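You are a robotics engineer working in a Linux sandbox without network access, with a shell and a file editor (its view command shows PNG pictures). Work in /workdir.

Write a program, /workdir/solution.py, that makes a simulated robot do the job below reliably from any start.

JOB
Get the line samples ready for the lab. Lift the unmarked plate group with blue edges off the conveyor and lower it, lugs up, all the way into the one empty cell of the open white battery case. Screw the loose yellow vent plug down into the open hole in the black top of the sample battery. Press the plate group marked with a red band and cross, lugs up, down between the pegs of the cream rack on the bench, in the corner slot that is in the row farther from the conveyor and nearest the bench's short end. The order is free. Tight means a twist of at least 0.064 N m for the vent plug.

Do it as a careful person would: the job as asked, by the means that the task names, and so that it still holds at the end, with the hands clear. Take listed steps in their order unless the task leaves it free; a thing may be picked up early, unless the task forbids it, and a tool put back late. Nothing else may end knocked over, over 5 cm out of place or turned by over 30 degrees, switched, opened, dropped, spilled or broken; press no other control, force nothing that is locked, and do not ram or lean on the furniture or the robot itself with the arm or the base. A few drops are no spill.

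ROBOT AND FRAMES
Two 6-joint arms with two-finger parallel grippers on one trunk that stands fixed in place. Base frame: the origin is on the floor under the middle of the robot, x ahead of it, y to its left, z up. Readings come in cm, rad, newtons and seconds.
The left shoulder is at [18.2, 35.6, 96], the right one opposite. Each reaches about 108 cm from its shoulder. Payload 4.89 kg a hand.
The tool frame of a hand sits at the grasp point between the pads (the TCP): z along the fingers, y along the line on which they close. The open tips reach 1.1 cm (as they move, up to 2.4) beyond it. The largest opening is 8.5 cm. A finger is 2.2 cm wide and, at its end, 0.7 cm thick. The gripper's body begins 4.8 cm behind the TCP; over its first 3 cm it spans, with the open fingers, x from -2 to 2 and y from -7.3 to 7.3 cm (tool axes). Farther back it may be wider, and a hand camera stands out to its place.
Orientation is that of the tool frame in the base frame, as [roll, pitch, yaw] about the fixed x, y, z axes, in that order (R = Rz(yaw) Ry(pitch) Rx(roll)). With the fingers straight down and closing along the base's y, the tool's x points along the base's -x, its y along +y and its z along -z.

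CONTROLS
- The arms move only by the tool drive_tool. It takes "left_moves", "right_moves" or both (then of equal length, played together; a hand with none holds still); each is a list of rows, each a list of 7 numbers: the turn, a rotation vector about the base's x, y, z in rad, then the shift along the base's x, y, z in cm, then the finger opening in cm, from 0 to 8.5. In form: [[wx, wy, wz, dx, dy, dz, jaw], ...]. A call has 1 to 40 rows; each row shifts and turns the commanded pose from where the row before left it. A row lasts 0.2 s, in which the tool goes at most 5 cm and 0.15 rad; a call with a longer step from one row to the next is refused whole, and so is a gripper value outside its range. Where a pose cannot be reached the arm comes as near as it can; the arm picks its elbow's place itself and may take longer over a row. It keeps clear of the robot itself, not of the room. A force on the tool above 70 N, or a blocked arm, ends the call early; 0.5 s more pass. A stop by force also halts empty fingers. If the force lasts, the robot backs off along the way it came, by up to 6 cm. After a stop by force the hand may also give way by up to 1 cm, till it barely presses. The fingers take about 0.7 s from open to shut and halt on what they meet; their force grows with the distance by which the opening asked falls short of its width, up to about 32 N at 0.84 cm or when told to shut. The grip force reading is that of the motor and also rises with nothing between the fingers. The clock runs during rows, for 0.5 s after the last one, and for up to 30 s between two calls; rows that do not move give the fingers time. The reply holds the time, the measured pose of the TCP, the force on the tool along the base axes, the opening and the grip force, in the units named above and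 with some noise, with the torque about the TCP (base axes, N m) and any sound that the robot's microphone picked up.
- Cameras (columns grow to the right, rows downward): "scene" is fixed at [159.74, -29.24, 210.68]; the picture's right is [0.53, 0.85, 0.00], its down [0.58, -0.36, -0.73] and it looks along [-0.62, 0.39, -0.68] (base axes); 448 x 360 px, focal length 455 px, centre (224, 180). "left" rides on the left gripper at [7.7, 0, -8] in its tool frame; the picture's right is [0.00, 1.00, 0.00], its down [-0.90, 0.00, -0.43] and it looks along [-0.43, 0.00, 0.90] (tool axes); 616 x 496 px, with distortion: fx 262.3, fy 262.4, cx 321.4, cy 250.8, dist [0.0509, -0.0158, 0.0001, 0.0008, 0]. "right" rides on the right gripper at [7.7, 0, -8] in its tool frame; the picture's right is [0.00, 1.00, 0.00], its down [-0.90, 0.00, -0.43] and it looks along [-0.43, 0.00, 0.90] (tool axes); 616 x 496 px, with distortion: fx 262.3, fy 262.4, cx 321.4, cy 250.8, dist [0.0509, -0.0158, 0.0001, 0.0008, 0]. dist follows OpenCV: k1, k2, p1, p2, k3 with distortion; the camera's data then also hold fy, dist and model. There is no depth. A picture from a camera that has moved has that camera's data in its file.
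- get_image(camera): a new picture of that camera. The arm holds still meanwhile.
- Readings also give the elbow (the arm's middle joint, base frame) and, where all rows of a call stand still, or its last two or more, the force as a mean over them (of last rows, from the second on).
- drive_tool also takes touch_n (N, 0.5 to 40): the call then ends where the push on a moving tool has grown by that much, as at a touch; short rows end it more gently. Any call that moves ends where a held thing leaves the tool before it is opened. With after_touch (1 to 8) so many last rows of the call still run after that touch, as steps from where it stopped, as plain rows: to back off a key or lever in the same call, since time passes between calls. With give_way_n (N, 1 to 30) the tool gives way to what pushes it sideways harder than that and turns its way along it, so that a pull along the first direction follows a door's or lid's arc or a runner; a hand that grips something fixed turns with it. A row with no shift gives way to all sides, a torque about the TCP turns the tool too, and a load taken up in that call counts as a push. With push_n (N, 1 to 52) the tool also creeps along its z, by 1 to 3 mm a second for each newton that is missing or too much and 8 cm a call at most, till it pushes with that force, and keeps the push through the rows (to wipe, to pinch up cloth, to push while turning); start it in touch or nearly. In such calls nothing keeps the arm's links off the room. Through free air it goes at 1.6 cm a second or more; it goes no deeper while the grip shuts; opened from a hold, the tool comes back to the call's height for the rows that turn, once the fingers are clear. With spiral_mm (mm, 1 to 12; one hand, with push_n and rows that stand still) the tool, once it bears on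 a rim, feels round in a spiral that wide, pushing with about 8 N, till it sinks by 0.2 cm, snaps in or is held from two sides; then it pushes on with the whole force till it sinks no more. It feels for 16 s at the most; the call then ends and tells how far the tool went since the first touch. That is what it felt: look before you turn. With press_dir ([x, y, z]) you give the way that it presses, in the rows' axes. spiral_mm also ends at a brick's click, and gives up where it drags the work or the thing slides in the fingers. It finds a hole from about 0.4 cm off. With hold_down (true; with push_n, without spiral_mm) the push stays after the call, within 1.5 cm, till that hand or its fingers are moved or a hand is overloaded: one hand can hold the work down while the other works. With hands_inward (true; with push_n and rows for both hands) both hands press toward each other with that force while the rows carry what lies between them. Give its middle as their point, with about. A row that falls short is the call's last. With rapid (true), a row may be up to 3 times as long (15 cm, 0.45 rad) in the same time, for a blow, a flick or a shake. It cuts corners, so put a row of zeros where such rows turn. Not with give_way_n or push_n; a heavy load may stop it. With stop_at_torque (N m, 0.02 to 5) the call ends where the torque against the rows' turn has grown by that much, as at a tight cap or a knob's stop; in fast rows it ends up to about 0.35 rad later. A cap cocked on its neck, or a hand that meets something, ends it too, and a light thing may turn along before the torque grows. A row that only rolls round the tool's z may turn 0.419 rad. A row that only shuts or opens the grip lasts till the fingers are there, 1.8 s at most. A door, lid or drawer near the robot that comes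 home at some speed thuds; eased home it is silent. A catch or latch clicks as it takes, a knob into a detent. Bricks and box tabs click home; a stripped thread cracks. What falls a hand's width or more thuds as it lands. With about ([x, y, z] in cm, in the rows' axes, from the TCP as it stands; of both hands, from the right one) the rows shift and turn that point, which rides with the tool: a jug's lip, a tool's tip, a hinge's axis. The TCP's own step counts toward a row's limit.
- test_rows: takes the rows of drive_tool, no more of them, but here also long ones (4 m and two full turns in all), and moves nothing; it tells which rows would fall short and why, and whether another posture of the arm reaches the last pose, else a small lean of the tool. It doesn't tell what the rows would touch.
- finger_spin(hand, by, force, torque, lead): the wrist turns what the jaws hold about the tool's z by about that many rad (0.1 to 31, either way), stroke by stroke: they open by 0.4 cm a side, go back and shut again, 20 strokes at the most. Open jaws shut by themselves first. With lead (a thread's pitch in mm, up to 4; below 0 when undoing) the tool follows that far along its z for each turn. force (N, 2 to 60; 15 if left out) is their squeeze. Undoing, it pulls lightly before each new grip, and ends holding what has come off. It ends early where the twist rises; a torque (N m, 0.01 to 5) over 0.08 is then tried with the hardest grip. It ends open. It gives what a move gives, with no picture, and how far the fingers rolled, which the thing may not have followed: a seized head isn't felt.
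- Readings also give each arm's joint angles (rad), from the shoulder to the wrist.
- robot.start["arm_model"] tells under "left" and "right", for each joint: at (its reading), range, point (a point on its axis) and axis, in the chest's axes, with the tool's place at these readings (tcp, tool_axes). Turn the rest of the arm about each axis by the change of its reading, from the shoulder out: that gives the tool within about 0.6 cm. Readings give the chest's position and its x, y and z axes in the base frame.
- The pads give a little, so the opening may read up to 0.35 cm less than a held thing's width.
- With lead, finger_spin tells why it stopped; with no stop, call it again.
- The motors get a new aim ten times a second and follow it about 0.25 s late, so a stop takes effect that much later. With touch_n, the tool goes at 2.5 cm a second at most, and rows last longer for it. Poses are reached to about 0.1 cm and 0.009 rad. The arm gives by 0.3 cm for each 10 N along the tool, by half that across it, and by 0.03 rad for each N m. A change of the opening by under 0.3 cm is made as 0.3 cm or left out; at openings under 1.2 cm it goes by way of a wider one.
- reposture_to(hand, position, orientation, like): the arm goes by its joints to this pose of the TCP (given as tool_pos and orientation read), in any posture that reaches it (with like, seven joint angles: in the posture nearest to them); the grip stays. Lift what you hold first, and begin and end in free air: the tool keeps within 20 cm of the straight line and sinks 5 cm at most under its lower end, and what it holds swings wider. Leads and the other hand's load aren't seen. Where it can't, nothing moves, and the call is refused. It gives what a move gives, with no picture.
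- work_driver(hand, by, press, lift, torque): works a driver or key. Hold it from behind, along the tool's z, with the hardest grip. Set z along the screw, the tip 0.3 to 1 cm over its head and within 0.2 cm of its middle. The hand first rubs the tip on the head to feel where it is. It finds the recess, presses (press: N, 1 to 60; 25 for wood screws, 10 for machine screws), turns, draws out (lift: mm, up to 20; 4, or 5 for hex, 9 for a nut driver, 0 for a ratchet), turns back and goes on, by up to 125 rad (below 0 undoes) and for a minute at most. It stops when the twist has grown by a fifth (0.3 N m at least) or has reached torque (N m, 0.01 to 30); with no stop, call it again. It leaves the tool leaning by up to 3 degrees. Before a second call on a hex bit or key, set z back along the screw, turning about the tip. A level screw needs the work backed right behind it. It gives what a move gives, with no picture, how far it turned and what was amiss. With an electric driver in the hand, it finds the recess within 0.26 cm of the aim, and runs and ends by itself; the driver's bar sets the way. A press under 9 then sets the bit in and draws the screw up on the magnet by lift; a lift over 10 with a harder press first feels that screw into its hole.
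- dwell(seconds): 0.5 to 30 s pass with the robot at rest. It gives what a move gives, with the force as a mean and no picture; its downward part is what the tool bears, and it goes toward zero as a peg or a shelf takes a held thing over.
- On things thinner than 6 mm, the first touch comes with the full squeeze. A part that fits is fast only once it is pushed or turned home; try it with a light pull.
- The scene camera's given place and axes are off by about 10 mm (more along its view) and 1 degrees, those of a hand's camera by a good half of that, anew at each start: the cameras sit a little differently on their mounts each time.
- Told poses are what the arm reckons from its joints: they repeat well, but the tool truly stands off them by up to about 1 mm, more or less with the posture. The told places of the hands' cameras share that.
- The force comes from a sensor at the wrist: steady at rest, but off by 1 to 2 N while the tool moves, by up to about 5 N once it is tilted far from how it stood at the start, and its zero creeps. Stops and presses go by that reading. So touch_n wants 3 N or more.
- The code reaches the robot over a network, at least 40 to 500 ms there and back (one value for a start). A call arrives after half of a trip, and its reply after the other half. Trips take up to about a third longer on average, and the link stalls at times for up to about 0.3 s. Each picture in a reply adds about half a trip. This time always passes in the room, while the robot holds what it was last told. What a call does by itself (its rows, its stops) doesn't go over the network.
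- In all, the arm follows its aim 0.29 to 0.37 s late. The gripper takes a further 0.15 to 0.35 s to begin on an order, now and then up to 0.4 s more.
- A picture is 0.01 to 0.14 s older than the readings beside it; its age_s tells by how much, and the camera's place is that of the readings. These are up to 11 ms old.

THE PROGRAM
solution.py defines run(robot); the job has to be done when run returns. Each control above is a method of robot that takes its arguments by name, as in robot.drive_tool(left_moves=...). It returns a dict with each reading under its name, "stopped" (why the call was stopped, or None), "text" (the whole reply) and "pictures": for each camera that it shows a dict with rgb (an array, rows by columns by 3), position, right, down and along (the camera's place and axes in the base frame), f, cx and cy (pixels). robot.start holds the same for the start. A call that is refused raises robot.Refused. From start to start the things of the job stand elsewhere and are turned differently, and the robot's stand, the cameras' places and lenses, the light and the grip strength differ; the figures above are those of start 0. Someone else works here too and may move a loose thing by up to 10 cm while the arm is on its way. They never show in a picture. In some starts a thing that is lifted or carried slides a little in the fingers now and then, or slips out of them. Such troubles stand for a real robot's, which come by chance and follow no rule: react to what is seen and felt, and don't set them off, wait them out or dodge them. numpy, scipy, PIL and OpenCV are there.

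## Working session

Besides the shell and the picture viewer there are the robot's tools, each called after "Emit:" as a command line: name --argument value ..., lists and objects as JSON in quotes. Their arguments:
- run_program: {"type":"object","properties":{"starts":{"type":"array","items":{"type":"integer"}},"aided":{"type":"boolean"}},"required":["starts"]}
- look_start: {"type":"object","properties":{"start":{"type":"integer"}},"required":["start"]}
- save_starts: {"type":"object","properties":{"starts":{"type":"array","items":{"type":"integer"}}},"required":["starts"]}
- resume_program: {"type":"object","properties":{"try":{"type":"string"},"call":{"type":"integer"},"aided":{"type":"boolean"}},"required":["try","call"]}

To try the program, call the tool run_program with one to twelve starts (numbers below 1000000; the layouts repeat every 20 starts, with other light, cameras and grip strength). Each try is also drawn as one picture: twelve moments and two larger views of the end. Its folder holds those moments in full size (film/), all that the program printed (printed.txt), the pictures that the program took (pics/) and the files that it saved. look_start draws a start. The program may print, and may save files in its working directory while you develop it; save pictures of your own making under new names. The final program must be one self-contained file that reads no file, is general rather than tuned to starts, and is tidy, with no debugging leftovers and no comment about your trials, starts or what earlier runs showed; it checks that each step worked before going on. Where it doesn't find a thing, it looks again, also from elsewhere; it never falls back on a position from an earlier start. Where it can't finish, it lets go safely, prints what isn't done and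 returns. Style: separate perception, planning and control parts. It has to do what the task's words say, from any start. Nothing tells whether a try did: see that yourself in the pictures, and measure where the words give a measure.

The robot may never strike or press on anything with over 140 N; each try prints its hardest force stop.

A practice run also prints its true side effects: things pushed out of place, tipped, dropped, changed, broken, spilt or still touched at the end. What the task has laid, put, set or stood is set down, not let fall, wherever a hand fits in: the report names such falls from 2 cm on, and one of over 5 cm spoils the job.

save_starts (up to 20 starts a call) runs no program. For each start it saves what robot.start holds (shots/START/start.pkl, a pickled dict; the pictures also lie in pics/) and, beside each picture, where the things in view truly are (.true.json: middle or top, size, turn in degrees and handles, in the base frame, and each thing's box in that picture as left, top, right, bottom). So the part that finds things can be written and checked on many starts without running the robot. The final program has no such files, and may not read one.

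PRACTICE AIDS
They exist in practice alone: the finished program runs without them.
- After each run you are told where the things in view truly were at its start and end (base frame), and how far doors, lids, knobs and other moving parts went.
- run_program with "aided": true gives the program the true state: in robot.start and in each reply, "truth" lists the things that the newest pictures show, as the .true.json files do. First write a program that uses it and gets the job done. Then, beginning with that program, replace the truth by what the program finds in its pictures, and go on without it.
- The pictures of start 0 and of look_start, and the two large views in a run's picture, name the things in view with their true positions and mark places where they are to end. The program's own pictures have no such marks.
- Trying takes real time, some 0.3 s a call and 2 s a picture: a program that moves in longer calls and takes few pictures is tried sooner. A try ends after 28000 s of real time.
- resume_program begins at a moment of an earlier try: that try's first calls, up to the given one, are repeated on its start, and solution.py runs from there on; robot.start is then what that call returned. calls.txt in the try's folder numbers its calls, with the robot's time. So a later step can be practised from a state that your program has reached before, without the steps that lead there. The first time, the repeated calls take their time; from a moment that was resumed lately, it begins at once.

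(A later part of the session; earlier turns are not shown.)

```bash
cd /workdir; cat dev/s3_plan.py dev/s3b_grips.py dev/s4_ctrl.py
```

```text
# ======================================================================================================
# Planning: reach and clearance
# ======================================================================================================

ARM_BASE = np.array([6.0, -42.0, 96.0])      # of the right arm; the left arm is its mirror image
UPPER_ARM, FOREARM, WRIST_OFFSET, WRIST_LINK, TOOL_LENGTH = 42.5, 39.2, 13.4, 10.0, 24.2
JOINT_LOW = np.array([-2.967, -1.658, 0.035, -1.152, -2.967, -3.054])
JOINT_HIGH = np.array([2.967, 1.955, 2.862, 4.765, 2.967, 3.054])
CAMERA_PLACE = np.array([7.7, 0.0, -8.0])
VIA_HEIGHTS, VIA_DISTANCES = (115, 119, 123, 127, 132), (0, 4, 12, 28)


def tip_reach(gap):
    """How far the finger tips reach beyond the TCP at this opening."""
    return np.sqrt(5.75 ** 2 - (gap / 2 - 0.55) ** 2) - 3.3


def hand_spheres(gap, tips=True):
    """The hand as rows (x, y, z, radius) in the tool frame."""
    e, y = tip_reach(gap), gap / 2
    side = [(x, y + 0.7, e - 3.0, 0.7) for x in (-0.5, 0.5)] + [(x, y + 1.2, e - 4.3, 0.8) for x in (-1.2, 1.2)]
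    side += [(0, y + 2.1, e - 4.7, 1.3), (0, 4.2 + y / 2, -4.8, 1.0), (0, 5.9 + y / 8, -7.2, 1.1), (0, 2.5, -8.5, 2.3)]
    side += [(-4.4, 1.15, z, 1.35) for z in (-9.2, -11.0)] + [(2.2, 1.5, -9.5, 1.6)]
    if tips:
        side += [(x, y + out, e - back, out) for x in (-0.7, 0.7) for out, back in ((0.45, 0.45), (0.6, 1.6))]
    middle = [(0, 0, -7.0, 2.2), (0, 0, -12.5, 4.3), (0, 0, -16.0, 4.2), (0, 0, -20.0, 4.3), (0, 0, -24.2, 4.3),
              (0, 0, -28.0, 4.3), (8.3, 0, -9.5, 2.0), (5.5, 0, -11.3, 1.0)]
    return np.array(side + [(x, -y, z, r) for x, y, z, r in side] + middle)


@dataclass
class Posture:
    slack: np.ndarray       # how much farther the arm could stretch; below zero where it cannot take the pose
    roll: np.ndarray        # the last joint, in rad
    links: np.ndarray       # the arm as spheres, one set for each pose


def posture(hand, points, axes):
    """Solves the arm, elbow up, for many tool poses at once."""
    mirror = np.array([1.0, -1.0 if hand == 'left' else 1.0, 1.0])
    axes = axes * mirror[:, None] * mirror
    wrist = points * mirror - ARM_BASE - TOOL_LENGTH * axes[:, :, 2]
    pan = np.arctan2(wrist[:, 1], wrist[:, 0]) - np.arcsin(
        WRIST_OFFSET / np.maximum(np.hypot(wrist[:, 0], wrist[:, 1]), WRIST_OFFSET))
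    plane = Rotation.from_rotvec(pan[:, None] * UP).as_matrix()
    out, side = plane[:, :, 0], plane[:, :, 1]
    q = plane.transpose(0, 2, 1) @ axes
    swing = np.arctan2(-q[:, 0, 2], -q[:, 2, 2])
    r = (wrist * out).sum(1) - WRIST_LINK * np.cos(swing)
    z = wrist[:, 2] + WRIST_LINK * np.sin(swing)
    span = np.hypot(r, z)
    bend = np.arccos(np.clip((span ** 2 - UPPER_ARM ** 2 - FOREARM ** 2) / (2 * UPPER_ARM * FOREARM), -1, 1))
    lift = np.arctan2(r, z) - np.arctan2(FOREARM * np.sin(bend), UPPER_ARM + FOREARM * np.cos(bend))
    roll = np.arctan2(q[:, 1, 0], q[:, 1, 1])
    joints = np.stack([pan, lift, np.maximum(bend, 0.1), lift + bend - swing, np.arccos(q[:, 1, 2]), roll], 1)
    usable = ((joints > JOINT_LOW + 0.05) & (joints < JOINT_HIGH - 0.05)).all(1) & (np.abs(q[:, 1, 2]) < 0.95)
    elbow = UPPER_ARM * (np.sin(lift)[:, None] * out + np.cos(lift)[:, None] * UP)
    end = r[:, None] * out + z[:, None] * UP
    links = []
    for a, b, radius, count in ((13.8 * side, elbow + 13.8 * side, 5.2, 10), (elbow + 2 * side, elbow + 15 * side, 5.7, 4),
                                (elbow + 0.7 * side, end + 0.7 * side, 4.0, 12), (end - 3 * side, end + 13 * side, 4.2, 6),
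                                (1.38 * (end + WRIST_OFFSET * side) - 0.38 * wrist, wrist, 4.2, 6)):
        centres = (a[:, None] + np.linspace(0, 1, count)[:, None] * (b - a)[:, None] + ARM_BASE) * mirror
        links.append(np.concatenate([centres, np.full((len(a), count, 1), radius)], 2))
    return Posture(np.where(usable, UPPER_ARM + FOREARM - span, -99.0), roll, np.concatenate(links, 1))


def stacked(poses):
    angles = [[pose.heading, 180 - pose.tilt] for pose in poses]
    return np.array([pose.point for pose in poses]), Rotation.from_euler('ZY', angles, degrees=True).as_matrix()


def body(hand, poses, spheres):
    """Slack of the arm, and the spheres of arm and hand, at each of the poses."""
    points, axes = stacked(poses)
    arm = posture(hand, points, axes)
    placed = np.repeat(spheres[None], len(poses), 0)
    placed[:, :, :3] = points[:, None] + spheres[:, :3] @ axes.transpose(0, 2, 1)
    return arm, np.concatenate([arm.links, placed], 1)


def gaps(hand, poses, spheres, obstacles):
    """The arm's posture at each of the poses, and its clearance there from each of the obstacles."""
    arm, parts = body(hand, poses, spheres)
    rows = parts.reshape(-1, 4)
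    each = [(obstacle.distance(rows[:, :3]) - rows[:, 3]).reshape(len(poses), -1).min(1) for obstacle in obstacles]
    return arm, np.array(each + [np.full(len(poses), 99.0)])


def room(hand, poses, spheres, obstacles):
    arm, each = gaps(hand, poses, spheres, obstacles)
    return arm, each.min(0)


def assess(hand, poses, spheres, obstacles):
    """The least slack of the arm and the least clearance from the obstacles along a path."""
    arm, clearance = room(hand, poses, spheres, obstacles)
    return arm.slack.min() if np.all(np.abs(np.diff(arm.roll)) < 2.0) else -99.0, clearance.min()


def between(start, goal, step=2.0, angle=6.0):
    """Poses along a straight move, without its start."""
    count = int(max(1, np.ceil(np.linalg.norm(goal.point - start.point) / step),
                    np.ceil(np.hypot(goal.heading - start.heading, goal.tilt - start.tilt) / angle)))
    return [Pose(start.point + t * (goal.point - start.point), start.heading + t * (goal.heading - start.heading),
                 start.tilt + t * (goal.tilt - start.tilt)) for t in np.arange(1, count + 1) / count]


def along(waypoints, step=2.0, angle=6.0):
    return [pose for a, b in zip(waypoints, waypoints[1:]) for pose in between(a, b, step, angle)]


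def arm_base(hand):
    return ARM_BASE * [1, -1 if hand == 'left' else 1, 1]


def unwound(hand, pose):
    """The same pose, with its heading counted so that the wrist need not turn through its stop."""
    out = pose.point - arm_base(hand)
    ahead = bearing(out) + (1 if hand == 'left' else -1) * np.degrees(np.arctan2(WRIST_OFFSET, np.hypot(*out[:2])))
    return replace(pose, heading=ahead + wrap(pose.heading - ahead))


@dataclass
class Spheres:
    """An obstacle made of rows (x, y, z, radius)."""
    rows: np.ndarray

    def distance(self, points):
        return (cdist(points, self.rows[:, :3]) - self.rows[:, 3]).min(1)


def route(hand, start, goal, spheres, obstacles, keep_low=False, margin=2.5):
    """The shortest free way to the goal, through higher and nearer places. Kept low, it goes round things if it can."""
    ends = stacked([start, goal])[0]
    at_ends = gaps(hand, [start, goal], spheres, obstacles)[1] - 0.2

    def free(poses):
        arm, each = gaps(hand, poses, spheres, obstacles)
        needed = (at_ends[:, None] + 0.2 * (cdist(stacked(poses)[0], ends) - 10).clip(0)).min(2).clip(None, margin)
        return (arm.slack > 0.1) & (each >= needed).all(0), arm.roll

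    @cache
    def passable(a, b):
        good, roll = free(between(nodes[a], nodes[b]))
        return good.all() and np.all(np.abs(np.diff(roll)) < 2.0)

    points = [at_height(end - inward * direction(bearing(end - arm_base(hand))), max(height, end[2]))
              for end, height, inward in itertools.product(ends, VIA_HEIGHTS, VIA_DISTANCES)]
    if keep_low:
        points += [at_height(end + away * direction(heading), ends[:, 2].max())
                   for end, away, heading in itertools.product(ends, (9, 18), range(0, 360, 45))]
    vias = [replace(way, point=point) for point in points for way in (start, goal)]
    nodes = [start, goal, *itertools.compress(vias, free(vias)[0])]
    states = [[*node.point * [1, 1, 3 if keep_low else 1], 0.1 * node.heading, 0.1 * node.tilt] for node in nodes]
    costs = cdist(states, states) + 3.0
    while True:
        before, path = dijkstra(costs, indices=0, return_predecessors=True)[1], [1]
        while path[0] > 0:
            path.insert(0, before[path[0]])
        if path[0] < 0:
            raise Trouble(f'no free way for the {hand} hand')
        blocked = next((leg for leg in zip(path, path[1:]) if not passable(*leg)), None)
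        if blocked is None:
            return [nodes[k] for k in path[1:]]
        costs[blocked] = np.inf


def viewpoint(hand, target, heading, tilt, distance, spheres, obstacles, screens):
    """A pose near the one asked for from which the hand's camera sees the target beyond the fingers."""
    ray = np.array([-sind(13), 0.0, cosd(13)])
    screens = [screen for screen in screens if screen.distance(target) > 1.5]
    options = itertools.product(range(-10, 65, 5), (0, 15, -15, 30, -30, 50, -50, 75, -75), (0, 4, 8, 14, 22))
    for lean, swing, back in sorted(options, key=lambda o: abs(o[0]) + 0.7 * abs(o[1]) + 2 * o[2]):
        pose = Pose(target, heading + swing, tilt + lean)
        sight = target - np.linspace(4, distance + back, 12)[:, None] * (pose.axes @ ray)
        if all(screen.distance(sight).min() > 1.2 for screen in screens):
            pose = unwound(hand, replace(pose, point=sight[-1] - pose.axes @ CAMERA_PLACE))
            slack, clearance = assess(hand, [pose], spheres, obstacles)
            if slack > 2 and clearance > 3.5:
                return pose
    raise Trouble(f'the {hand} hand finds no place to look from')


# ======================================================================================================
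# Planning: grips
# ======================================================================================================

WIDE, PLUG_OPEN, LUG_OPEN = 7.0, 3.7, 3.0    # finger openings round a group, the plug and a lug
LUG_DEPTH = 1.1
DRAG_WAY = 5.5                               # so far a group can be drawn toward the edge of the belt and still stand


@dataclass
class FaceGrip:
    """A grip on the faces of a plate group. The TCP is `ahead` of its middle and `depth` below the top of its plates."""
    tilt: float
    ahead: float
    depth: float

    def pose(self, hand, group):
        up = group.axes[:, 2]
        pitch = np.degrees(np.arctan2(up @ direction(group.heading), up[2]))
        return unwound(hand, Pose(group.point(self.ahead, 0, GROUP[2] - self.depth), group.heading, self.tilt - pitch))

    @property
    def hold(self):
        return Hold.of(np.zeros(3), np.eye(3), np.array([self.ahead, 0, GROUP[2] - self.depth]), Pose(UP, 0, self.tilt).axes)

    @property
    def spheres(self):
        """The hand and the group in it, which may slide down a little."""
        points = np.array([(x, 0, z) for x in (-4.3, -1.4, 1.4, 4.3) for z in (1.2, 3.5, 6, 8.5, 11, 13.2)])
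        return np.vstack([hand_spheres(GROUP[1]), np.c_[self.hold.point + points @ self.hold.axes.T, np.full(len(points), 2.6)]])


# These grips keep the palm and the knuckles off the lugs. Those for the belt leave the far lug free for the other hand.
BENCH_GRIPS = [FaceGrip(side * tilt, side * ahead, depth) for side in (1, -1) for tilt, ahead, depth in (
    (20, 0.3, 2.3), (15, 0.0, 2.3), (8, 0.0, 2.3), (20, -0.3, 1.3), (15, -0.2, 1.3), (35, -0.3, 0.5))]
BELT_GRIPS = [FaceGrip(50 + k, -1.1 - 0.05 * k, 0.6 - 0.03 * k) for k in range(6)]


def both_ways(box):
    return [box, box.facing(box.heading + 180)]


def plan_bench_grip(hand, group, slot, obstacles):
    """A grip with which the group can be both lifted and lowered into the slot: (group, grip, slot), facing the hand's way."""
    options = []
    for grip, source, target in itertools.product(BENCH_GRIPS, both_ways(group), both_ways(slot)):
        poses = [grip.pose(hand, box).shifted(z * UP) for box, top in ((source, 8), (target, 10)) for z in range(0, top + 1, 2)]
        arm, clearance = room(hand, poses, hand_spheres(WIDE), obstacles)
        if arm.slack.min() > 0.5 and clearance.min() > 0.3:
            merit = 10 * min(clearance.min(), 1.2) + 2 * min(arm.slack.min(), 3) + 2 * grip.depth - 2 * (grip.tilt < 0)
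            options.append((merit - 0.02 * abs(poses[0].heading - poses[-1].heading), source, grip, target))
    if not options:
        raise Trouble('no grip reaches both the group and its slot')
    return max(options, key=lambda option: option[0])[1:]


def beside_rack(slot, rack):
    """The place just off the rack from which a group comes into a corner slot sideways."""
    return replace(slot, foot=slot.point(0, 7 * np.sign((slot.foot - rack.foot) @ slot.axes[:, 1])))


def plan_belt_grip(hand, group, conveyor, obstacles):
    """A grip for the group as (group, grip), or None. The closing fingers may turn it back in line with the prongs."""
    skew = np.clip(wrap(conveyor.heading - group.heading, 180), -10, 10)
    for way, share, grip in itertools.product(both_ways(group), (0, 0.5, 1), BELT_GRIPS):
        source = way.facing(way.heading + share * skew)
        slack, clearance = assess(hand, [grip.pose(hand, source)], hand_spheres(WIDE), obstacles)
        if slack > 0.4 and clearance > 0.8:
            return source, grip
    return None


def plan_drag(hand, group, conveyor, obstacles):
    """For a group beyond reach: the poses of a grip at its near end that draw it nearer along the prongs."""
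    outward = direction(conveyor.heading)
    way, options = DRAG_WAY + (group.foot - conveyor.foot) @ outward, []
    for tilt, short, skew in itertools.product(range(40, 59, 2), (5.5, 5.9, 6.3), (0, -4, 4)):
        grip = unwound(hand, Pose(group.point(-short, 0, GROUP[2] - 0.9), conveyor.heading + skew, tilt))
        path = [Pose(grip.point + 0.8 * UP * (0 < d < way) - d * outward, grip.heading, tilt - 2 * d) for d in np.linspace(0, way, 9)]
        slack, clearance = assess(hand, path, hand_spheres(WIDE), obstacles)
        options.append((min(slack, 0.6) + min(slack, clearance - 0.5, 0.6) - 0.3 * short - 0.04 * abs(skew), slack, clearance, path))
    _, slack, clearance, path = max(options, key=lambda option: option[0])
    if way < 1 or slack < 0 or clearance < 0.3:
        raise Trouble('no grip reaches the group')
    return path


def plan_lift(hand, grip, height):
    """The steepest way up; an arm at full stretch has to come nearer as it rises."""
    path, way = [], 0.0
    for rise in np.linspace(0, height, int(height / 2) + 2)[1:]:
        poses = [grip.shifted(rise * UP - (way + more) * direction(grip.heading)) for more in np.arange(0, 12, 0.25)]
        steps = np.argmax(room(hand, poses, hand_spheres(WIDE), [])[0].slack > min(0.2 + 0.1 * rise, 1.0))
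        path.append(poses[steps])
        way += 0.25 * steps
    return path


def lug_pose(lug_top, heading, tilt, depth, gap=LUG_WIDTH):
    """The pose at which the lowest corners of the finger tips are `depth` below the top of a lug."""
    tips = Pose(lug_top + (1.1 * sind(tilt) - depth) * UP + sind(tilt) * direction(heading), heading, tilt)
    return tips.drawn_back(tip_reach(gap))


def plan_lug_grip(hand, group, seat_z, hover, obstacles):
    """Heading and tilt for the second hand, which takes the group by the lug that is farther from the first."""
    lug = group.point(LUG_X, 0, WITH_LUGS[2])
    for tilt, side in itertools.product(range(0, 45, 5), (90, -90)):
        grip = unwound(hand, lug_pose(lug, group.heading + side, tilt, 1.0))
        poses = [grip.shifted(3 * UP).drawn_back(3), grip.shifted(hover * UP), grip]
        seated = grip.shifted((seat_z - group.foot[2]) * UP)
        slack, clearance = assess(hand, poses, hand_spheres(LUG_OPEN), obstacles)
        if min(slack, assess(hand, [seated], hand_spheres(LUG_OPEN), [])[0]) > 1.0 and clearance > 0.3:
            return grip.heading, tilt
    raise Trouble('the second hand cannot reach the lug')


def plug_pose(foot, heading, tilt):
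    """The pose at which the finger tips end just above the foot of a vent plug."""
    reach = tip_reach(2 * PLUG_RADIUS)
    point = foot + (reach * cosd(tilt) + 1.1 * sind(tilt) + 0.2) * UP - max(0, reach * sind(tilt) - 0.6) * direction(heading)
    return Pose(point, heading, tilt)


def battery_parts(battery, open_vent=None):
    """The battery as obstacles: its box, its plugs and its terminals."""
    parts = [Box(battery.foot, battery.heading, BATTERY - 0.3 * UP)]
    parts += [Box(battery.point(x, VENT_Y, BATTERY[2]), 0, LOOSE_PLUG.size, PLUG_RADIUS) for x in CELL_X if x != open_vent]
    return parts + [Box(battery.point(x, -4.3, BATTERY[2]), 0, (2.4, 2.4, 2.3), 1.2) for x in (-11.5, 11.5)]


@dataclass
class PlugPlan:
    tilt: float
    pick_heading: float
    first: float            # each stroke turns the hand from this heading ...
    last: float             # ... clockwise to this one


def plan_plug(hand, plug, battery, vent, obstacles):
    """The least tilt that lets the hand both pick the plug up and turn it in its hole."""
    hole = battery.point(vent, VENT_Y, BATTERY[2])
    lid = battery_parts(battery, vent)
    options = []
    for tilt in range(0, 50, 5):
        headings = bearing(hole - arm_base(hand)) + np.arange(-75, 76, 5)
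        arm, clearance = room(hand, [plug_pose(hole + z * UP, h, tilt) for z in (0, 2.5) for h in headings],
                              hand_spheres(PLUG_OPEN), lid + obstacles)
        free = ((arm.slack > 0.5) & (clearance > 0.1)).reshape(2, -1).all(0)
        stroke = max((list(h for h, _ in run) for ok, run in itertools.groupby(zip(headings, free), lambda p: p[1]) if ok),
                     key=len, default=[0])
        headings = bearing(plug.foot - arm_base(hand)) + np.arange(-150, 151, 10)
        arm, clearance = room(hand, [plug_pose(plug.foot + z * UP, h, tilt) for z in range(0, 22, 3) for h in headings],
                              hand_spheres(PLUG_OPEN + 1), obstacles + [battery])
        clearance = np.where(arm.slack > 0.5, clearance, -9).reshape(-1, len(headings)).min(0)
        best = (np.minimum(clearance, 3) - 0.005 * np.abs(headings - stroke[-1])).argmax()
        middle, half = np.mean(stroke), min(35, np.ptp(stroke) / 2)
        if half >= 10 and clearance[best] > 0.4:
            merit = min(half, 25) + 10 * min(clearance[best], 1.2) - 0.3 * tilt
            options.append((merit, PlugPlan(tilt, headings[best], middle + half, middle - half)))
    if not options:
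        raise Trouble('no grip reaches both the plug and its hole')
    return max(options, key=lambda option: option[0])[1]


def furniture(rack, conveyor):
    """The bench, the conveyor with its prongs and machine, and the post between the two."""
    boxes = [Box(np.array([110.0, 0.0, 0.0]), 0, (160, 240, BENCH_Z - 0.5))]
    if conveyor:
        boxes += [Box(conveyor.point(0, 0, -10), conveyor.heading, (28, 300, 11.5)),
                  Box(conveyor.point(3, 54), conveyor.heading, (24, 60, 35)),
                  Box(conveyor.point(-25, 40, -10), conveyor.heading, (20, 40, 19))]
    if conveyor and rack:
        boxes.append(Box(rack.foot + turn(conveyor.heading) @ [25, 5, 0], conveyor.heading, (8, 8, 120)))
    return boxes


# ======================================================================================================
# Control
# ======================================================================================================

class Arm:
    """One arm. The robot takes steps, not places, so each move starts from the measured pose."""

    def __init__(self, robot, hand, readings):
        self.robot, self.hand, self.readings = robot, hand, readings
        self.jaw = 8.5

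    def reading(self, name):
        return np.array(self.readings[f'{self.hand}_{name}'], float)

    @property
    def frame(self):
        return self.reading('tool_pos'), Rotation.from_euler('xyz', self.reading('orientation')).as_matrix()

    @property
    def pose(self):
        return unwound(self.hand, Pose.of(*self.frame, 0.0))

    @property
    def gap(self):
        return float(self.reading('finger_gap'))

    @property
    def load(self):
        return np.array([self.reading('contact_force'), self.reading('ft_torque')])

    def holds(self, width):
        return self.jaw < width - 0.3 and -0.45 < self.gap - width < 0.3

    def call(self, control, **arguments):
        try:
            self.readings.update(getattr(self.robot, control)(**arguments))
        except self.robot.Refused as refusal:
            raise Trouble(f'the robot refused a move: {refusal}') from refusal

    def drive(self, turns, shifts, **options):
        """Plays rows; returns whether an asked-for touch ended them."""
        rows = np.c_[turns, shifts, np.full(len(shifts), self.jaw)]
        for first in range(0, len(rows), 40):
            self.call('drive_tool', **{f'{self.hand}_moves': rows[first:first + 40].tolist()}, **options)
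            stopped = self.readings['stopped']
            if stopped and 'touch_n' in options and 'as was asked' in stopped:
                return True
            if stopped and 'spiral_mm' not in options:
                raise Trouble(f'the {self.hand} hand {stopped}')
        return False

    def follow(self, points, axes, **options):
        turns = Rotation.from_matrix(axes[1:] @ axes[:-1].transpose(0, 2, 1)).as_rotvec()
        return self.drive(turns, np.diff(points, axis=0), **options)

    def move(self, waypoints, step=4.5, **options):
        points, axes = stacked([self.pose, *along([self.pose, *waypoints], step, min(7.0, 2 * step + 1))])
        axes[0] = self.frame[1]
        return self.follow(points, axes, **options)

    def reach(self, waypoints, step=4.5, tolerance=0.1):
        """Moves through free air and makes sure of the end."""
        def miss():
            return np.linalg.norm(self.pose.point - waypoints[-1].point)

        self.move(waypoints, step)
        if tolerance < miss() < 1.5:
            self.move(waypoints[-1:], step)
        if miss() > max(tolerance, 0.4):
            raise Trouble(f'the {self.hand} hand fell {miss():.1f} cm short of its aim')

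    def shift(self, vector, step=1.0, **options):
        count = int(np.linalg.norm(vector) / step) + 1
        return self.drive(np.zeros((count, 3)), np.tile(vector / count, (count, 1)), **options)

    def meets(self, vector, force, step=0.3):
        """Feels its way along the vector; returns whether something stops it, twice at the same place."""
        end, line, left = self.frame[0] + vector, vector / np.linalg.norm(vector), np.inf
        while self.shift(vector, step, touch_n=force):
            before, left = left, (end - self.frame[0]) @ line
            if before - left < 0.15 or left < 0.05:
                return True
            vector = left * line
        return False

    def grip(self, jaw):
        self.jaw = jaw
        self.drive(np.zeros((4, 3)), np.zeros((4, 3)))
```

```bash
cd /workdir; cat dev/s5a_place.py dev/s5b_job.py
```

```text
# ======================================================================================================
# The workplace: what has been seen, and how the hands get about in it
# ======================================================================================================

PARKED = {'left': Pose(np.array([38.0, 55.0, 130.0]), 0, 0), 'right': Pose(np.array([38.0, -40.0, 130.0]), 0, 0)}
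SURVEY = {  # x, y, z, heading, tilt: views of the hand's side of the room that overlap and differ in direction
    'right': [(50, -20, 136, 0, 0), (48, -8, 130, 75, -15), (66, -6, 126, 45, 0),
              (80, -30, 128, 0, 15), (70, -36, 130, -60, 10), (52, -16, 127, -115, -10)],
    'left': [(52, 26, 134, 0, 0), (50, 14, 128, -115, -15), (64, 20, 126, -55, -10),
             (66, 24, 126, 70, -5), (76, 32, 125, 35, 25), (80, 46, 124, 0, 25)]}
IN_SIGHT = {'right': [SAMPLE_BATTERY, OPEN_CASE, RED_GROUP, PEG_RACK, LOOSE_PLUG], 'left': [OPEN_CASE, BLUE_GROUP]}
CARRIED = (RED_GROUP, BLUE_GROUP, LOOSE_PLUG)
CLOSE_LOOKS = {  # the height looked at, the distance, the tilt, and the headings from the arm's own direction
    RED_GROUP: (10, 23, 10, (65, 0)), BLUE_GROUP: (9, 23, 35, (8, 33)), OPEN_CASE: (16, 24, 0, (-20, 45)),
    PEG_RACK: (2, 27, 0, (-30, 40)), LOOSE_PLUG: (1, 24, 5, (-30, 30)), SAMPLE_BATTERY: (18, 23, 0, (-40, 40))}


def other(hand):
    return 'left' if hand == 'right' else 'right'


class Workplace:
    def __init__(self, robot):
        readings = dict(robot.start)
        self.robot = robot
        self.arms = {hand: Arm(robot, hand, readings) for hand in PARKED}
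        self.cameras = {hand: Camera() for hand in PARKED}
        self.shapes = {hand: hand_spheres(8.5) for hand in PARKED}
        self.surveys = {hand: 0 for hand in PARKED}
        self.places = {}
        self.conveyor = None

    def screens(self, *without):
        return [box for kind, box in self.places.items() if kind not in (PEG_RACK, LOOSE_PLUG, *without)]

    def obstacles(self, hand, *without):
        things = [part for kind, box in self.places.items() if kind not in without
                  for part in (battery_parts(box) if kind is SAMPLE_BATTERY else [box])]
        second = body(other(hand), [self.arms[other(hand)].pose], self.shapes[other(hand)])[1][0]
        return furniture(self.places.get(PEG_RACK), self.conveyor) + things + [Spheres(second)]

    def go(self, hand, goal, step=4.5, tolerance=1.0, load=None):
        arm = self.arms[hand]
        way = route(hand, arm.pose, unwound(hand, goal), self.shapes[hand], self.obstacles(hand, load), load is not None)
        for via in way[:-1]:
            arm.reach([via], step, 1.5)
        arm.reach(way[-1:], step, tolerance)

    def open(self, hand, jaw):
        """Sets the opening of an empty hand for its next move."""
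        self.arms[hand].jaw = jaw
        self.shapes[hand] = hand_spheres(jaw)

    def park(self, hand):
        if np.linalg.norm(self.arms[hand].pose.point - PARKED[hand].point) > 2:
            self.go(hand, PARKED[hand])

    def picture(self, hand):
        view = View(self.robot.get_image(camera=hand)['pictures'][hand], self.arms[hand].gap)
        view.mount(self.cameras[hand].error)
        return view

    def survey(self, hand, kinds):
        """Looks over the hand's side of the room, each time from other places; returns the pictures."""
        self.park(other(hand))
        self.open(hand, 8.5)
        again, views = self.surveys[hand], []
        self.surveys[hand] += 1
        for *point, heading, tilt in SURVEY[hand]:
            shift = min(again, 1) * (2 * UP + 5 * direction(180 + 35 * (again % 5 - 2)))
            with suppress(Trouble):
                self.go(hand, Pose(np.array(point) + shift, heading + 5 * ((again + 2) % 5 - 2), tilt))
                views.append(self.picture(hand))
        if not again:
            self.cameras[hand].calibrate(views)
        for kind in kinds:
            self.note(kind, kind.find(views, self.screens(kind)))
        return views

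    def note(self, kind, box):
        """Keeps the place of a thing; without a place, forgets it."""
        if box is None:
            self.places.pop(kind, None)
            return
        if kind is not SAMPLE_BATTERY:
            box = min(both_ways(box), key=lambda way: abs(wrap(way.heading - bearing(box.foot))))
        self.places[kind] = box
        if kind is BLUE_GROUP and self.conveyor is None:
            self.conveyor = box

    def look(self, hand, target, distance, tilt, headings, screens):
        views = []
        for heading in headings:
            self.go(hand, viewpoint(hand, target, bearing(target - arm_base(hand)) + heading, tilt, distance,
                                    self.shapes[hand], self.obstacles(hand), screens))
            views.append(self.picture(hand))
        return views

    def locate(self, hand, kind, spot=lambda box: box.foot):
        """The exact place of a thing and close pictures of it. What has gone from its place is searched for anew."""
        height, distance, tilt, headings = CLOSE_LOOKS[kind]
        self.park(other(hand))
        for attempt in range(4):
            screens = self.screens(kind)
            if kind not in self.places:
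                views = self.survey(hand, [kind])
                if kind not in self.places and kind in CARRIED:
                    self.note(kind, kind.find_fallen(views, screens, Ground(views), BENCH_Z + BATTERY[2]))
            if box := self.places.get(kind):
                views = self.look(hand, at_height(spot(box), box.foot[2] + height), distance, tilt,
                                  np.add(headings, 6 * attempt * (-1) ** attempt), screens)
                box = kind.refit(views, box, screens)
                self.note(kind, box or kind.find(views, screens))
                if box:
                    return self.places[kind], views
        raise Trouble(f'the {kind.name} was not found')

    def trace(self, hand, kind, foot):
        """Looks for a thing that has fallen from `foot`. Until it is found, the hands keep out of where it may be."""
        self.park(other(hand))
        self.places[kind] = Box(at_height(foot, BENCH_Z), 0, (32, 32, foot[2] + kind.size[2] - BENCH_Z), 16)
        screens, views = self.screens(kind), []
        for heading in (0, 50, -50, 100, -100):
            with suppress(Trouble):
                views += self.look(hand, at_height(foot, (foot[2] + BENCH_Z + kind.size[2]) / 2), 27, 5, [heading], [])
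        self.note(kind, kind.find_fallen(views, screens, Ground(views, foot[:2] - 26, foot[:2] + 26), foot[2]))

    def confirm(self, kind, views, screens=()):
        """Makes sure by a last look, as far as it shows, that a thing still stands where it was found."""
        box = self.places[kind]
        fit = kind.fit(views, box, [*self.screens(kind), *screens], 0.7)
        if fit.samples < kind.least_samples:
            return box
        if fit.score < 0.8 * kind.least_score or np.linalg.norm(fit.point - box.foot) > 0.8:
            raise Trouble(f'the {kind.name} does not show where it stood')
        return fit.box(kind.size)


# ======================================================================================================
# The job
# ======================================================================================================

TRIES = 4
TIGHT = 0.064               # N m
FEELS = sorted(itertools.product((0, 0.3, -0.3, 0.6, -0.6), (0, 0.3, -0.3)), key=np.linalg.norm)[:11]


class Step:
    """One of the three parts of the job: work on it, make sure that it is done, and try again if it is not."""
    title, hand, kind, width, opening = '', 'right', None, GROUP[1], WIDE

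    def __init__(self, place):
        self.place, self.arm = place, place.arms[self.hand]
        self.hold = None            # how the thing sits in the hand
        self.way_up = []            # the poses by which it was lifted
        self.way_back = None        # a free pose that the hand can go straight back to from a tight place

    def complete(self):
        for _ in range(TRIES):
            with attempting(self.title):
                self.work()
                self.check()
                return True
            self.recover()
        return False

    def recover(self):
        """Gets the hand clear. What it still holds is set down, what it has lost is looked for."""
        with attempting(f'put the {self.kind.name} back'):
            self.arm.grip(self.arm.jaw)
            if self.laden():
                self.back_off()
                self.put_back()
        with attempting('get the hand clear'):
            if self.laden():
                self.arm.meets(-30 * UP, 8, 0.5)
            foot = self.held()[0] if self.hold else None
            self.let_go()
            if foot is not None:
                self.arm.move(plan_lift(self.hand, self.arm.pose, 7), 2.0)
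                self.place.trace(self.hand, self.kind, foot)

    def held(self):
        """The held thing's foot and axes."""
        return self.hold.seen_from(*self.arm.frame)

    def laden(self):
        return self.hold is not None and self.arm.gap > 0.5

    def check_hold(self):
        if not self.arm.holds(self.width):
            raise Trouble(f'the {self.kind.name} is not in the fingers, which are {self.arm.gap:.1f} cm apart')

    def take(self, grip, hold, height):
        """Closes the hand on the thing, after a last look at it from `height` above."""
        hover = plan_lift(self.hand, grip, height)[-1]
        self.place.open(self.hand, self.opening)
        self.place.go(self.hand, hover, tolerance=0.2)
        self.place.confirm(self.kind, [self.place.picture(self.hand)])
        self.way_back = hover
        if self.arm.meets(grip.point - self.arm.pose.point, 6, 1.0):
            raise Trouble(f'the fingers met something on their way to the {self.kind.name}')
        self.arm.grip(0)
        self.hold, self.way_up = hold, [grip]

    def lift(self, foot_z, shape):
        """Lifts the thing until its foot is at `foot_z`."""
        path = plan_lift(self.hand, self.way_up[0], max(3.0, foot_z - self.held()[0][2]))
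        self.place.shapes[self.hand] = shape
        self.way_up, self.way_back = self.way_up + path, None
        self.arm.move(path, 1.0)
        self.check_hold()

    def carry(self, goal):
        self.place.go(self.hand, goal, 2.5, 0.25, self.kind)
        self.check_hold()

    def put_back(self):
        self.carry(self.way_up[-1])
        self.way_back = self.way_up[-1]
        if not self.arm.move(self.way_up[::-1], 0.5, touch_n=10):
            self.arm.meets(-0.5 * UP, 6)
        self.let_go()

    def let_go(self, opening=None):
        self.place.open(self.hand, opening or self.opening)
        self.arm.grip(self.arm.jaw)
        self.hold = None
        self.back_off()

    def back_off(self):
        goal, self.way_back = self.way_back, None
        if goal:
            self.arm.move([goal], 1.2)

    def feel_top(self, hand, point, heading, tilt, force, above=2.5):
        """Presses on a point with the shut fingers; returns how much higher than that it was met."""
        arm, pose = self.place.arms[hand], lug_pose(point, heading, tilt, 0.0, 0.0)
        self.place.open(hand, 0.0)
        self.place.go(hand, pose.shifted(above * UP), tolerance=0.15)
        arm.meets(-(above + 1.8) * UP, force, 0.2)
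        excess = arm.pose.point[2] - pose.point[2]
        arm.shift(2.5 * UP)
        return excess


class GroupStep(Step):
    held_model = None

    def held_box(self):
        return Box.of(*self.held(), WITH_LUGS)

    def over(self, pocket, z):
        return self.hold.pose_for(self.hand, replace(pocket, foot=at_height(pocket.foot, z)))

    def measure_hold(self, views):
        """The group may have slid or turned between the fingers."""
        foot, axes = self.held()
        fit = max((fit_edges(views, self.held_model, foot - slide * UP, axes, [1.2, 0.2, 0.8, 0, 7, 0]) for slide in range(4)),
                  key=lambda fit: fit.score)
        if fit.samples < 20 or fit.score < 0.45:
            raise Trouble(f'the {self.kind.name} does not show in the hand as it should')
        self.hold = Hold.of(fit.point, fit.axes, *self.arm.frame)

    def enter(self, pocket, rim_z):
        """Feels the foot of the held group in past the rim of a pocket, a little aside if it bears on the rim."""
        self.way_back = self.over(pocket, rim_z + 3)
        for x, y in FEELS:
            aim = self.over(replace(pocket, foot=pocket.point(x, y)), rim_z - 2)
            self.arm.reach([replace(aim, point=at_height(aim.point, self.arm.pose.point[2]))], 1.0)
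            if not self.arm.meets((aim.point[2] - self.arm.pose.point[2]) * UP, 3.5):
                return
            self.arm.shift(UP)
            self.check_hold()
        raise Trouble(f'the {self.kind.name} does not go in')


class RackRedGroup(GroupStep):
    title, kind, held_model = 'press the red-marked plate group into the rack', RED_GROUP, RED_GROUP_MODEL + BLUE_GROUP_MODEL
    slot, pressed = None, False

    def find_slot(self):
        """The rack is screwed to the bench, so one close look at it is enough."""
        place = self.place
        if place.conveyor is None:
            place.locate('left', BLUE_GROUP)
        rack, _ = place.locate('right', PEG_RACK, lambda box: rack_slot(box, place.conveyor).foot)
        return rack_slot(rack, place.conveyor)

    def work(self):
        if self.pressed:
            return
        place, rim_z = self.place, BENCH_Z + RACK[2]
        self.slot = self.slot or self.find_slot()
        group, _ = place.locate('right', RED_GROUP)
        group, grip, slot = plan_bench_grip('right', group, self.slot, place.obstacles('right', RED_GROUP))
        self.take(grip.pose('right', group), grip.hold, 8)
        self.lift(rim_z + 4, grip.spheres)
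        self.cross_pegs(slot, rim_z)
        self.enter(slot, rim_z)
        self.arm.shift((slot.foot[2] - self.held()[0][2] - 1.5) * UP, 0.5, touch_n=20)
        place.note(RED_GROUP, slot)
        self.way_back = self.arm.pose.shifted(8 * UP)
        self.let_go(6.0)
        self.pressed = True

    def cross_pegs(self, slot, rim_z):
        """The group passes so low over the pegs that it cannot fall on them and topple."""
        beside = beside_rack(slot, self.place.places[PEG_RACK])
        self.carry(self.over(beside, rim_z + 4))
        self.measure_hold([self.place.picture('right')])
        self.way_back = self.arm.pose
        self.arm.reach([self.over(beside, rim_z + 0.8)], 1.0)
        if self.arm.meets(self.over(slot, rim_z + 0.8).point - self.arm.pose.point, 4, 0.5):
            raise Trouble('the group met a peg on its way to the slot')

    def check(self):
        place, slot = self.place, self.slot
        views = place.look('right', slot.point(0, 0, 2), 27, 0, (-30, 40), place.screens())
        fit = fit_edges(views, RED_GROUP_MODEL, slot.foot, slot.axes, [0.8, 0.8, 1.5, 0, 0, 0])
        self.pressed = RED_GROUP.convincing(fit) and np.linalg.norm(fit.point - slot.foot) < 0.6
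        if not self.pressed:
            place.trace('right', RED_GROUP, slot.point(0, 0, RACK[2]))
            raise Trouble('the group does not show at the bottom of its slot')


class LoadBlueGroup(GroupStep):
    title, hand, kind, held_model = 'lower the blue-edged plate group into the case', 'left', BLUE_GROUP, BLUE_GROUP_MODEL
    cell_x = None

    def cell(self, case):
        foot = case.point(self.cell_x, 0, CASE_FLOOR)
        return min(both_ways(Box(foot, case.heading + 90, WITH_LUGS)),
                   key=lambda way: abs(wrap(way.heading - bearing(foot - arm_base('left')))))

    def cell_is_empty(self):
        case, views = self.place.locate('left', OPEN_CASE)
        empty = empty_cells(views, case)
        if len(empty) > 1 or not empty and self.cell_x is None:
            raise Trouble(f'the case shows {len(empty)} empty cells')
        if empty:
            self.cell_x = empty[0]
        return bool(empty)

    def work(self):
        place, rim_z = self.place, BENCH_Z + CASE[2]
        seen_outside = self.cell_x is not None and BLUE_GROUP in place.places
        if not seen_outside and not self.cell_is_empty():
            return
        group, grip = self.within_reach()
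        self.take(grip.pose('left', group), grip.hold, 5)
        self.lift(rim_z + 4, grip.spheres)
        self.carry(self.over(self.cell(place.places[OPEN_CASE]), rim_z + 4))
        cell = self.line_up()
        self.enter(cell, rim_z)
        pose = self.arm.pose
        lowest = pose.point[2] - tip_reach(GROUP[1]) * cosd(pose.tilt) - 1.1 * sind(pose.tilt)
        if self.arm.meets((rim_z + 0.6 - lowest) * UP, 10, 0.5):
            raise Trouble('the group sticks in the cell')
        self.hand_over(cell)

    def check(self):
        """The cell has to show plates, and the lug has to be felt as low as it is with the group on the floor."""
        place = self.place
        if self.cell_is_empty():
            raise Trouble('the cell is still empty')
        place.park('left')
        cell = self.cell(place.places[OPEN_CASE])
        heading, tilt = plan_lug_grip('right', cell, cell.foot[2], 5.5, place.obstacles('right', OPEN_CASE))
        excess = self.feel_top('right', cell.point(LUG_X, 0, WITH_LUGS[2]), heading, tilt, 10, 4.5)
        if abs(excess) > 0.5:
            raise Trouble(f'the lug of the group in the case stands {excess:.1f} cm too high')

    def within_reach(self):
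        """The group and a grip for it. If it stands too far off on the conveyor, it is first drawn nearer."""
        place = self.place
        for _ in range(3):
            group, _ = place.locate('left', BLUE_GROUP)
            obstacles = place.obstacles('left', BLUE_GROUP)
            if plan := plan_belt_grip('left', group, place.conveyor, obstacles):
                return plan
            path = plan_drag('left', group, place.conveyor, obstacles)
            self.take(path[0], Hold.of(group.foot, group.axes, path[0].point, path[0].axes), 4)
            self.hold, self.way_back = None, None
            self.arm.move(path[1:], 0.7, touch_n=30)
            place.note(BLUE_GROUP, replace(group, foot=group.foot + at_height(self.arm.pose.point - path[0].point, 0)))
            self.way_back = self.arm.pose.shifted(4 * UP - 3 * direction(group.heading))
            self.let_go()
        raise Trouble('the group on the conveyor stays out of reach')

    def line_up(self):
        """The second hand looks at the hanging group and the case together; returns the cell as it sees it."""
        place = self.place
        place.open('right', 8.5)
        views = place.look('right', at_height(self.held()[0], BENCH_Z + CASE[2] + 4), 26, 25, (-10, 25), [])
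        self.check_hold()
        self.measure_hold(views + [place.picture('left')])
        return self.cell(place.confirm(OPEN_CASE, views, [self.held_box()]))

    def hand_over(self, cell):
        """The fingers that hold the faces do not fit into the cell, so the second hand lowers the group by a lug."""
        second = self.place.arms['right']
        height = self.take_lug(cell)
        self.way_back = self.arm.pose.drawn_back(8)
        self.place.note(BLUE_GROUP, None)
        self.let_go(5.5)
        second.shift(-0.25 * direction(cell.heading) - 1.0 * UP, 0.4)
        second.shift((0.3 - height) * UP, 0.4, touch_n=14)
        self.free_second_hand()

    def take_lug(self, cell):
        """The second hand feels for the top of the free lug and grips it; returns how high the group hangs."""
        place, second = self.place, self.place.arms['right']
        place.shapes['left'] = hand_spheres(GROUP[1])
        group = replace(cell, foot=at_height(cell.foot, self.held()[0][2]))
        heading, tilt = plan_lug_grip('right', group, cell.foot[2], 3.5, place.obstacles('right', OPEN_CASE, BLUE_GROUP))
        lug = group.point(LUG_X, 0, WITH_LUGS[2])
        for _ in range(3):
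            lug = lug + self.feel_top('right', lug, heading, tilt, 3) * UP
            self.check_hold()
            grip = lug_pose(lug, heading, tilt, LUG_DEPTH)
            place.open('right', LUG_OPEN)
            second.reach([grip.shifted(2 * UP)], 1.0)
            if not second.meets(grip.point - second.pose.point, 5, 0.4):
                second.grip(0)
                if second.holds(LUG_WIDTH):
                    return lug[2] - WITH_LUGS[2] - cell.foot[2]
            self.free_second_hand()
        raise Trouble('the second hand gets no hold of the lug')

    def free_second_hand(self):
        second = self.place.arms['right']
        if second.pose.point[2] < BENCH_Z + CASE[2] + 8:
            self.place.open('right', LUG_WIDTH + 0.5)
            second.grip(second.jaw)
            second.shift(4 * UP)

    def recover(self):
        with attempting('get the second hand clear'):
            self.free_second_hand()
            self.place.park('right')
        super().recover()


class ScrewInPlug(Step):
    title, kind, width, opening = 'screw the vent plug into the sample battery', LOOSE_PLUG, 2 * PLUG_RADIUS, PLUG_OPEN + 1
    vent, plan, tight = None, None, False

    def hole_is_open(self):
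        battery, views = self.place.locate('right', SAMPLE_BATTERY)
        vents = open_vents(views, battery)
        if len(vents) > 1 or not vents and self.plan is None:
            raise Trouble(f'the battery shows {len(vents)} open holes')
        if vents:
            self.vent, self.tight = vents[0], False
        return bool(vents)

    def hole(self):
        return self.place.places[SAMPLE_BATTERY].point(self.vent, VENT_Y, BATTERY[2])

    def work(self):
        if self.hole_is_open():
            self.bring()
        elif not self.tight:
            self.return_to_plug()
        if not self.tight:
            self.screw()

    def check(self):
        if self.hole_is_open():
            raise Trouble('the hole is still open')

    def bring(self):
        """Picks the plug up and sets it on the neck of its hole."""
        place, arm = self.place, self.arm
        plug, _ = place.locate('right', LOOSE_PLUG)
        self.plan = plan = plan_plug('right', plug, place.places[SAMPLE_BATTERY], self.vent,
                                     place.obstacles('right', LOOSE_PLUG, SAMPLE_BATTERY))
        grip = unwound('right', plug_pose(plug.foot, plan.pick_heading, plan.tilt))
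        self.take(grip, Hold.of(plug.foot, turn(grip.heading), grip.point, grip.axes), 6)
        self.check_hold()
        self.lift(self.hole()[2] + 3.5, hand_spheres(self.width))
        seated = self.hold.pose_for('right', Box(self.hole(), plan.first, plug.size))
        self.carry(seated.shifted(3.5 * UP))
        place.confirm(SAMPLE_BATTERY, [place.picture('right')])
        self.way_back = seated.shifted(4 * UP)
        arm.reach([seated.shifted(1.8 * UP)], 1.0, 0.08)
        if not arm.meets(-3.0 * UP, 4, 0.15):
            raise Trouble('the plug met no neck')
        self.hold = None
        place.note(LOOSE_PLUG, None)

    def return_to_plug(self):
        """Brings the open fingers round the plug that already sits on its neck."""
        grip = plug_pose(self.hole() + 0.4 * UP, self.plan.first, self.plan.tilt)
        self.place.note(LOOSE_PLUG, None)
        self.place.open('right', PLUG_OPEN)
        self.place.go('right', grip.shifted(3 * UP), tolerance=0.1)
        self.way_back = self.arm.pose
        if self.arm.meets(-3 * UP, 5):
            raise Trouble('the fingers met something on their way round the plug')
        self.arm.grip(0)

    def screw(self):
        """Turns stroke by stroke until the plug stands against the fingers with more than the twist asked for."""
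        arm, axis, span, firm_strokes = self.arm, self.hole(), self.plan.first - self.plan.last, 0
        squeeze = self.width - 0.2 - 0.84 * min(1.0, 24 / float(arm.reading('gripper_force')))
        shares = np.linspace(0, 1, int(span / 4) + 2)
        points, axes = stacked([arm.pose.turned_about(axis, -span * share) for share in shares])
        for stroke in range(int(900 / span)):
            arm.grip(squeeze)
            self.check_hold()
            sink = THREAD_LEAD * span / 360 if arm.pose.point[2] > plug_pose(axis, 0, self.plan.tilt).point[2] + 0.12 else 0
            arm.follow(points - np.outer(sink * shares, UP), axes)
            loaded, lever = arm.load, arm.frame[0] - axis
            arm.grip(PLUG_OPEN)
            force, torque = loaded - arm.load
            twist = torque[2] + np.cross(lever, force)[2] / 100
            firm_strokes = firm_strokes + 1 if twist > 1.4 * TIGHT else 0
            if firm_strokes == 2:
                self.tight, self.way_back = True, arm.pose.shifted(4 * UP)
                self.let_go(PLUG_OPEN)
                return
            arm.follow(points[::-1], axes[::-1])
        raise Trouble('the plug does not come tight')

    def let_go(self, opening=None):
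        super().let_go(opening or PLUG_OPEN)


def run(robot):
    place = Workplace(robot)
    for hand in ('right', 'left'):
        with attempting('look over the room'):
            place.survey(hand, IN_SIGHT[hand])
    undone = [step(place) for step in (ScrewInPlug, RackRedGroup, LoadBlueGroup)]
    for _ in range(2):
        undone = [step for step in undone if not step.complete()]
    for hand in PARKED:
        with attempting(f'draw the {hand} hand back'):
            place.park(hand)
    print(f'Not done: {"; ".join(step.title for step in undone)}.' if undone else 'The job is done.')
```

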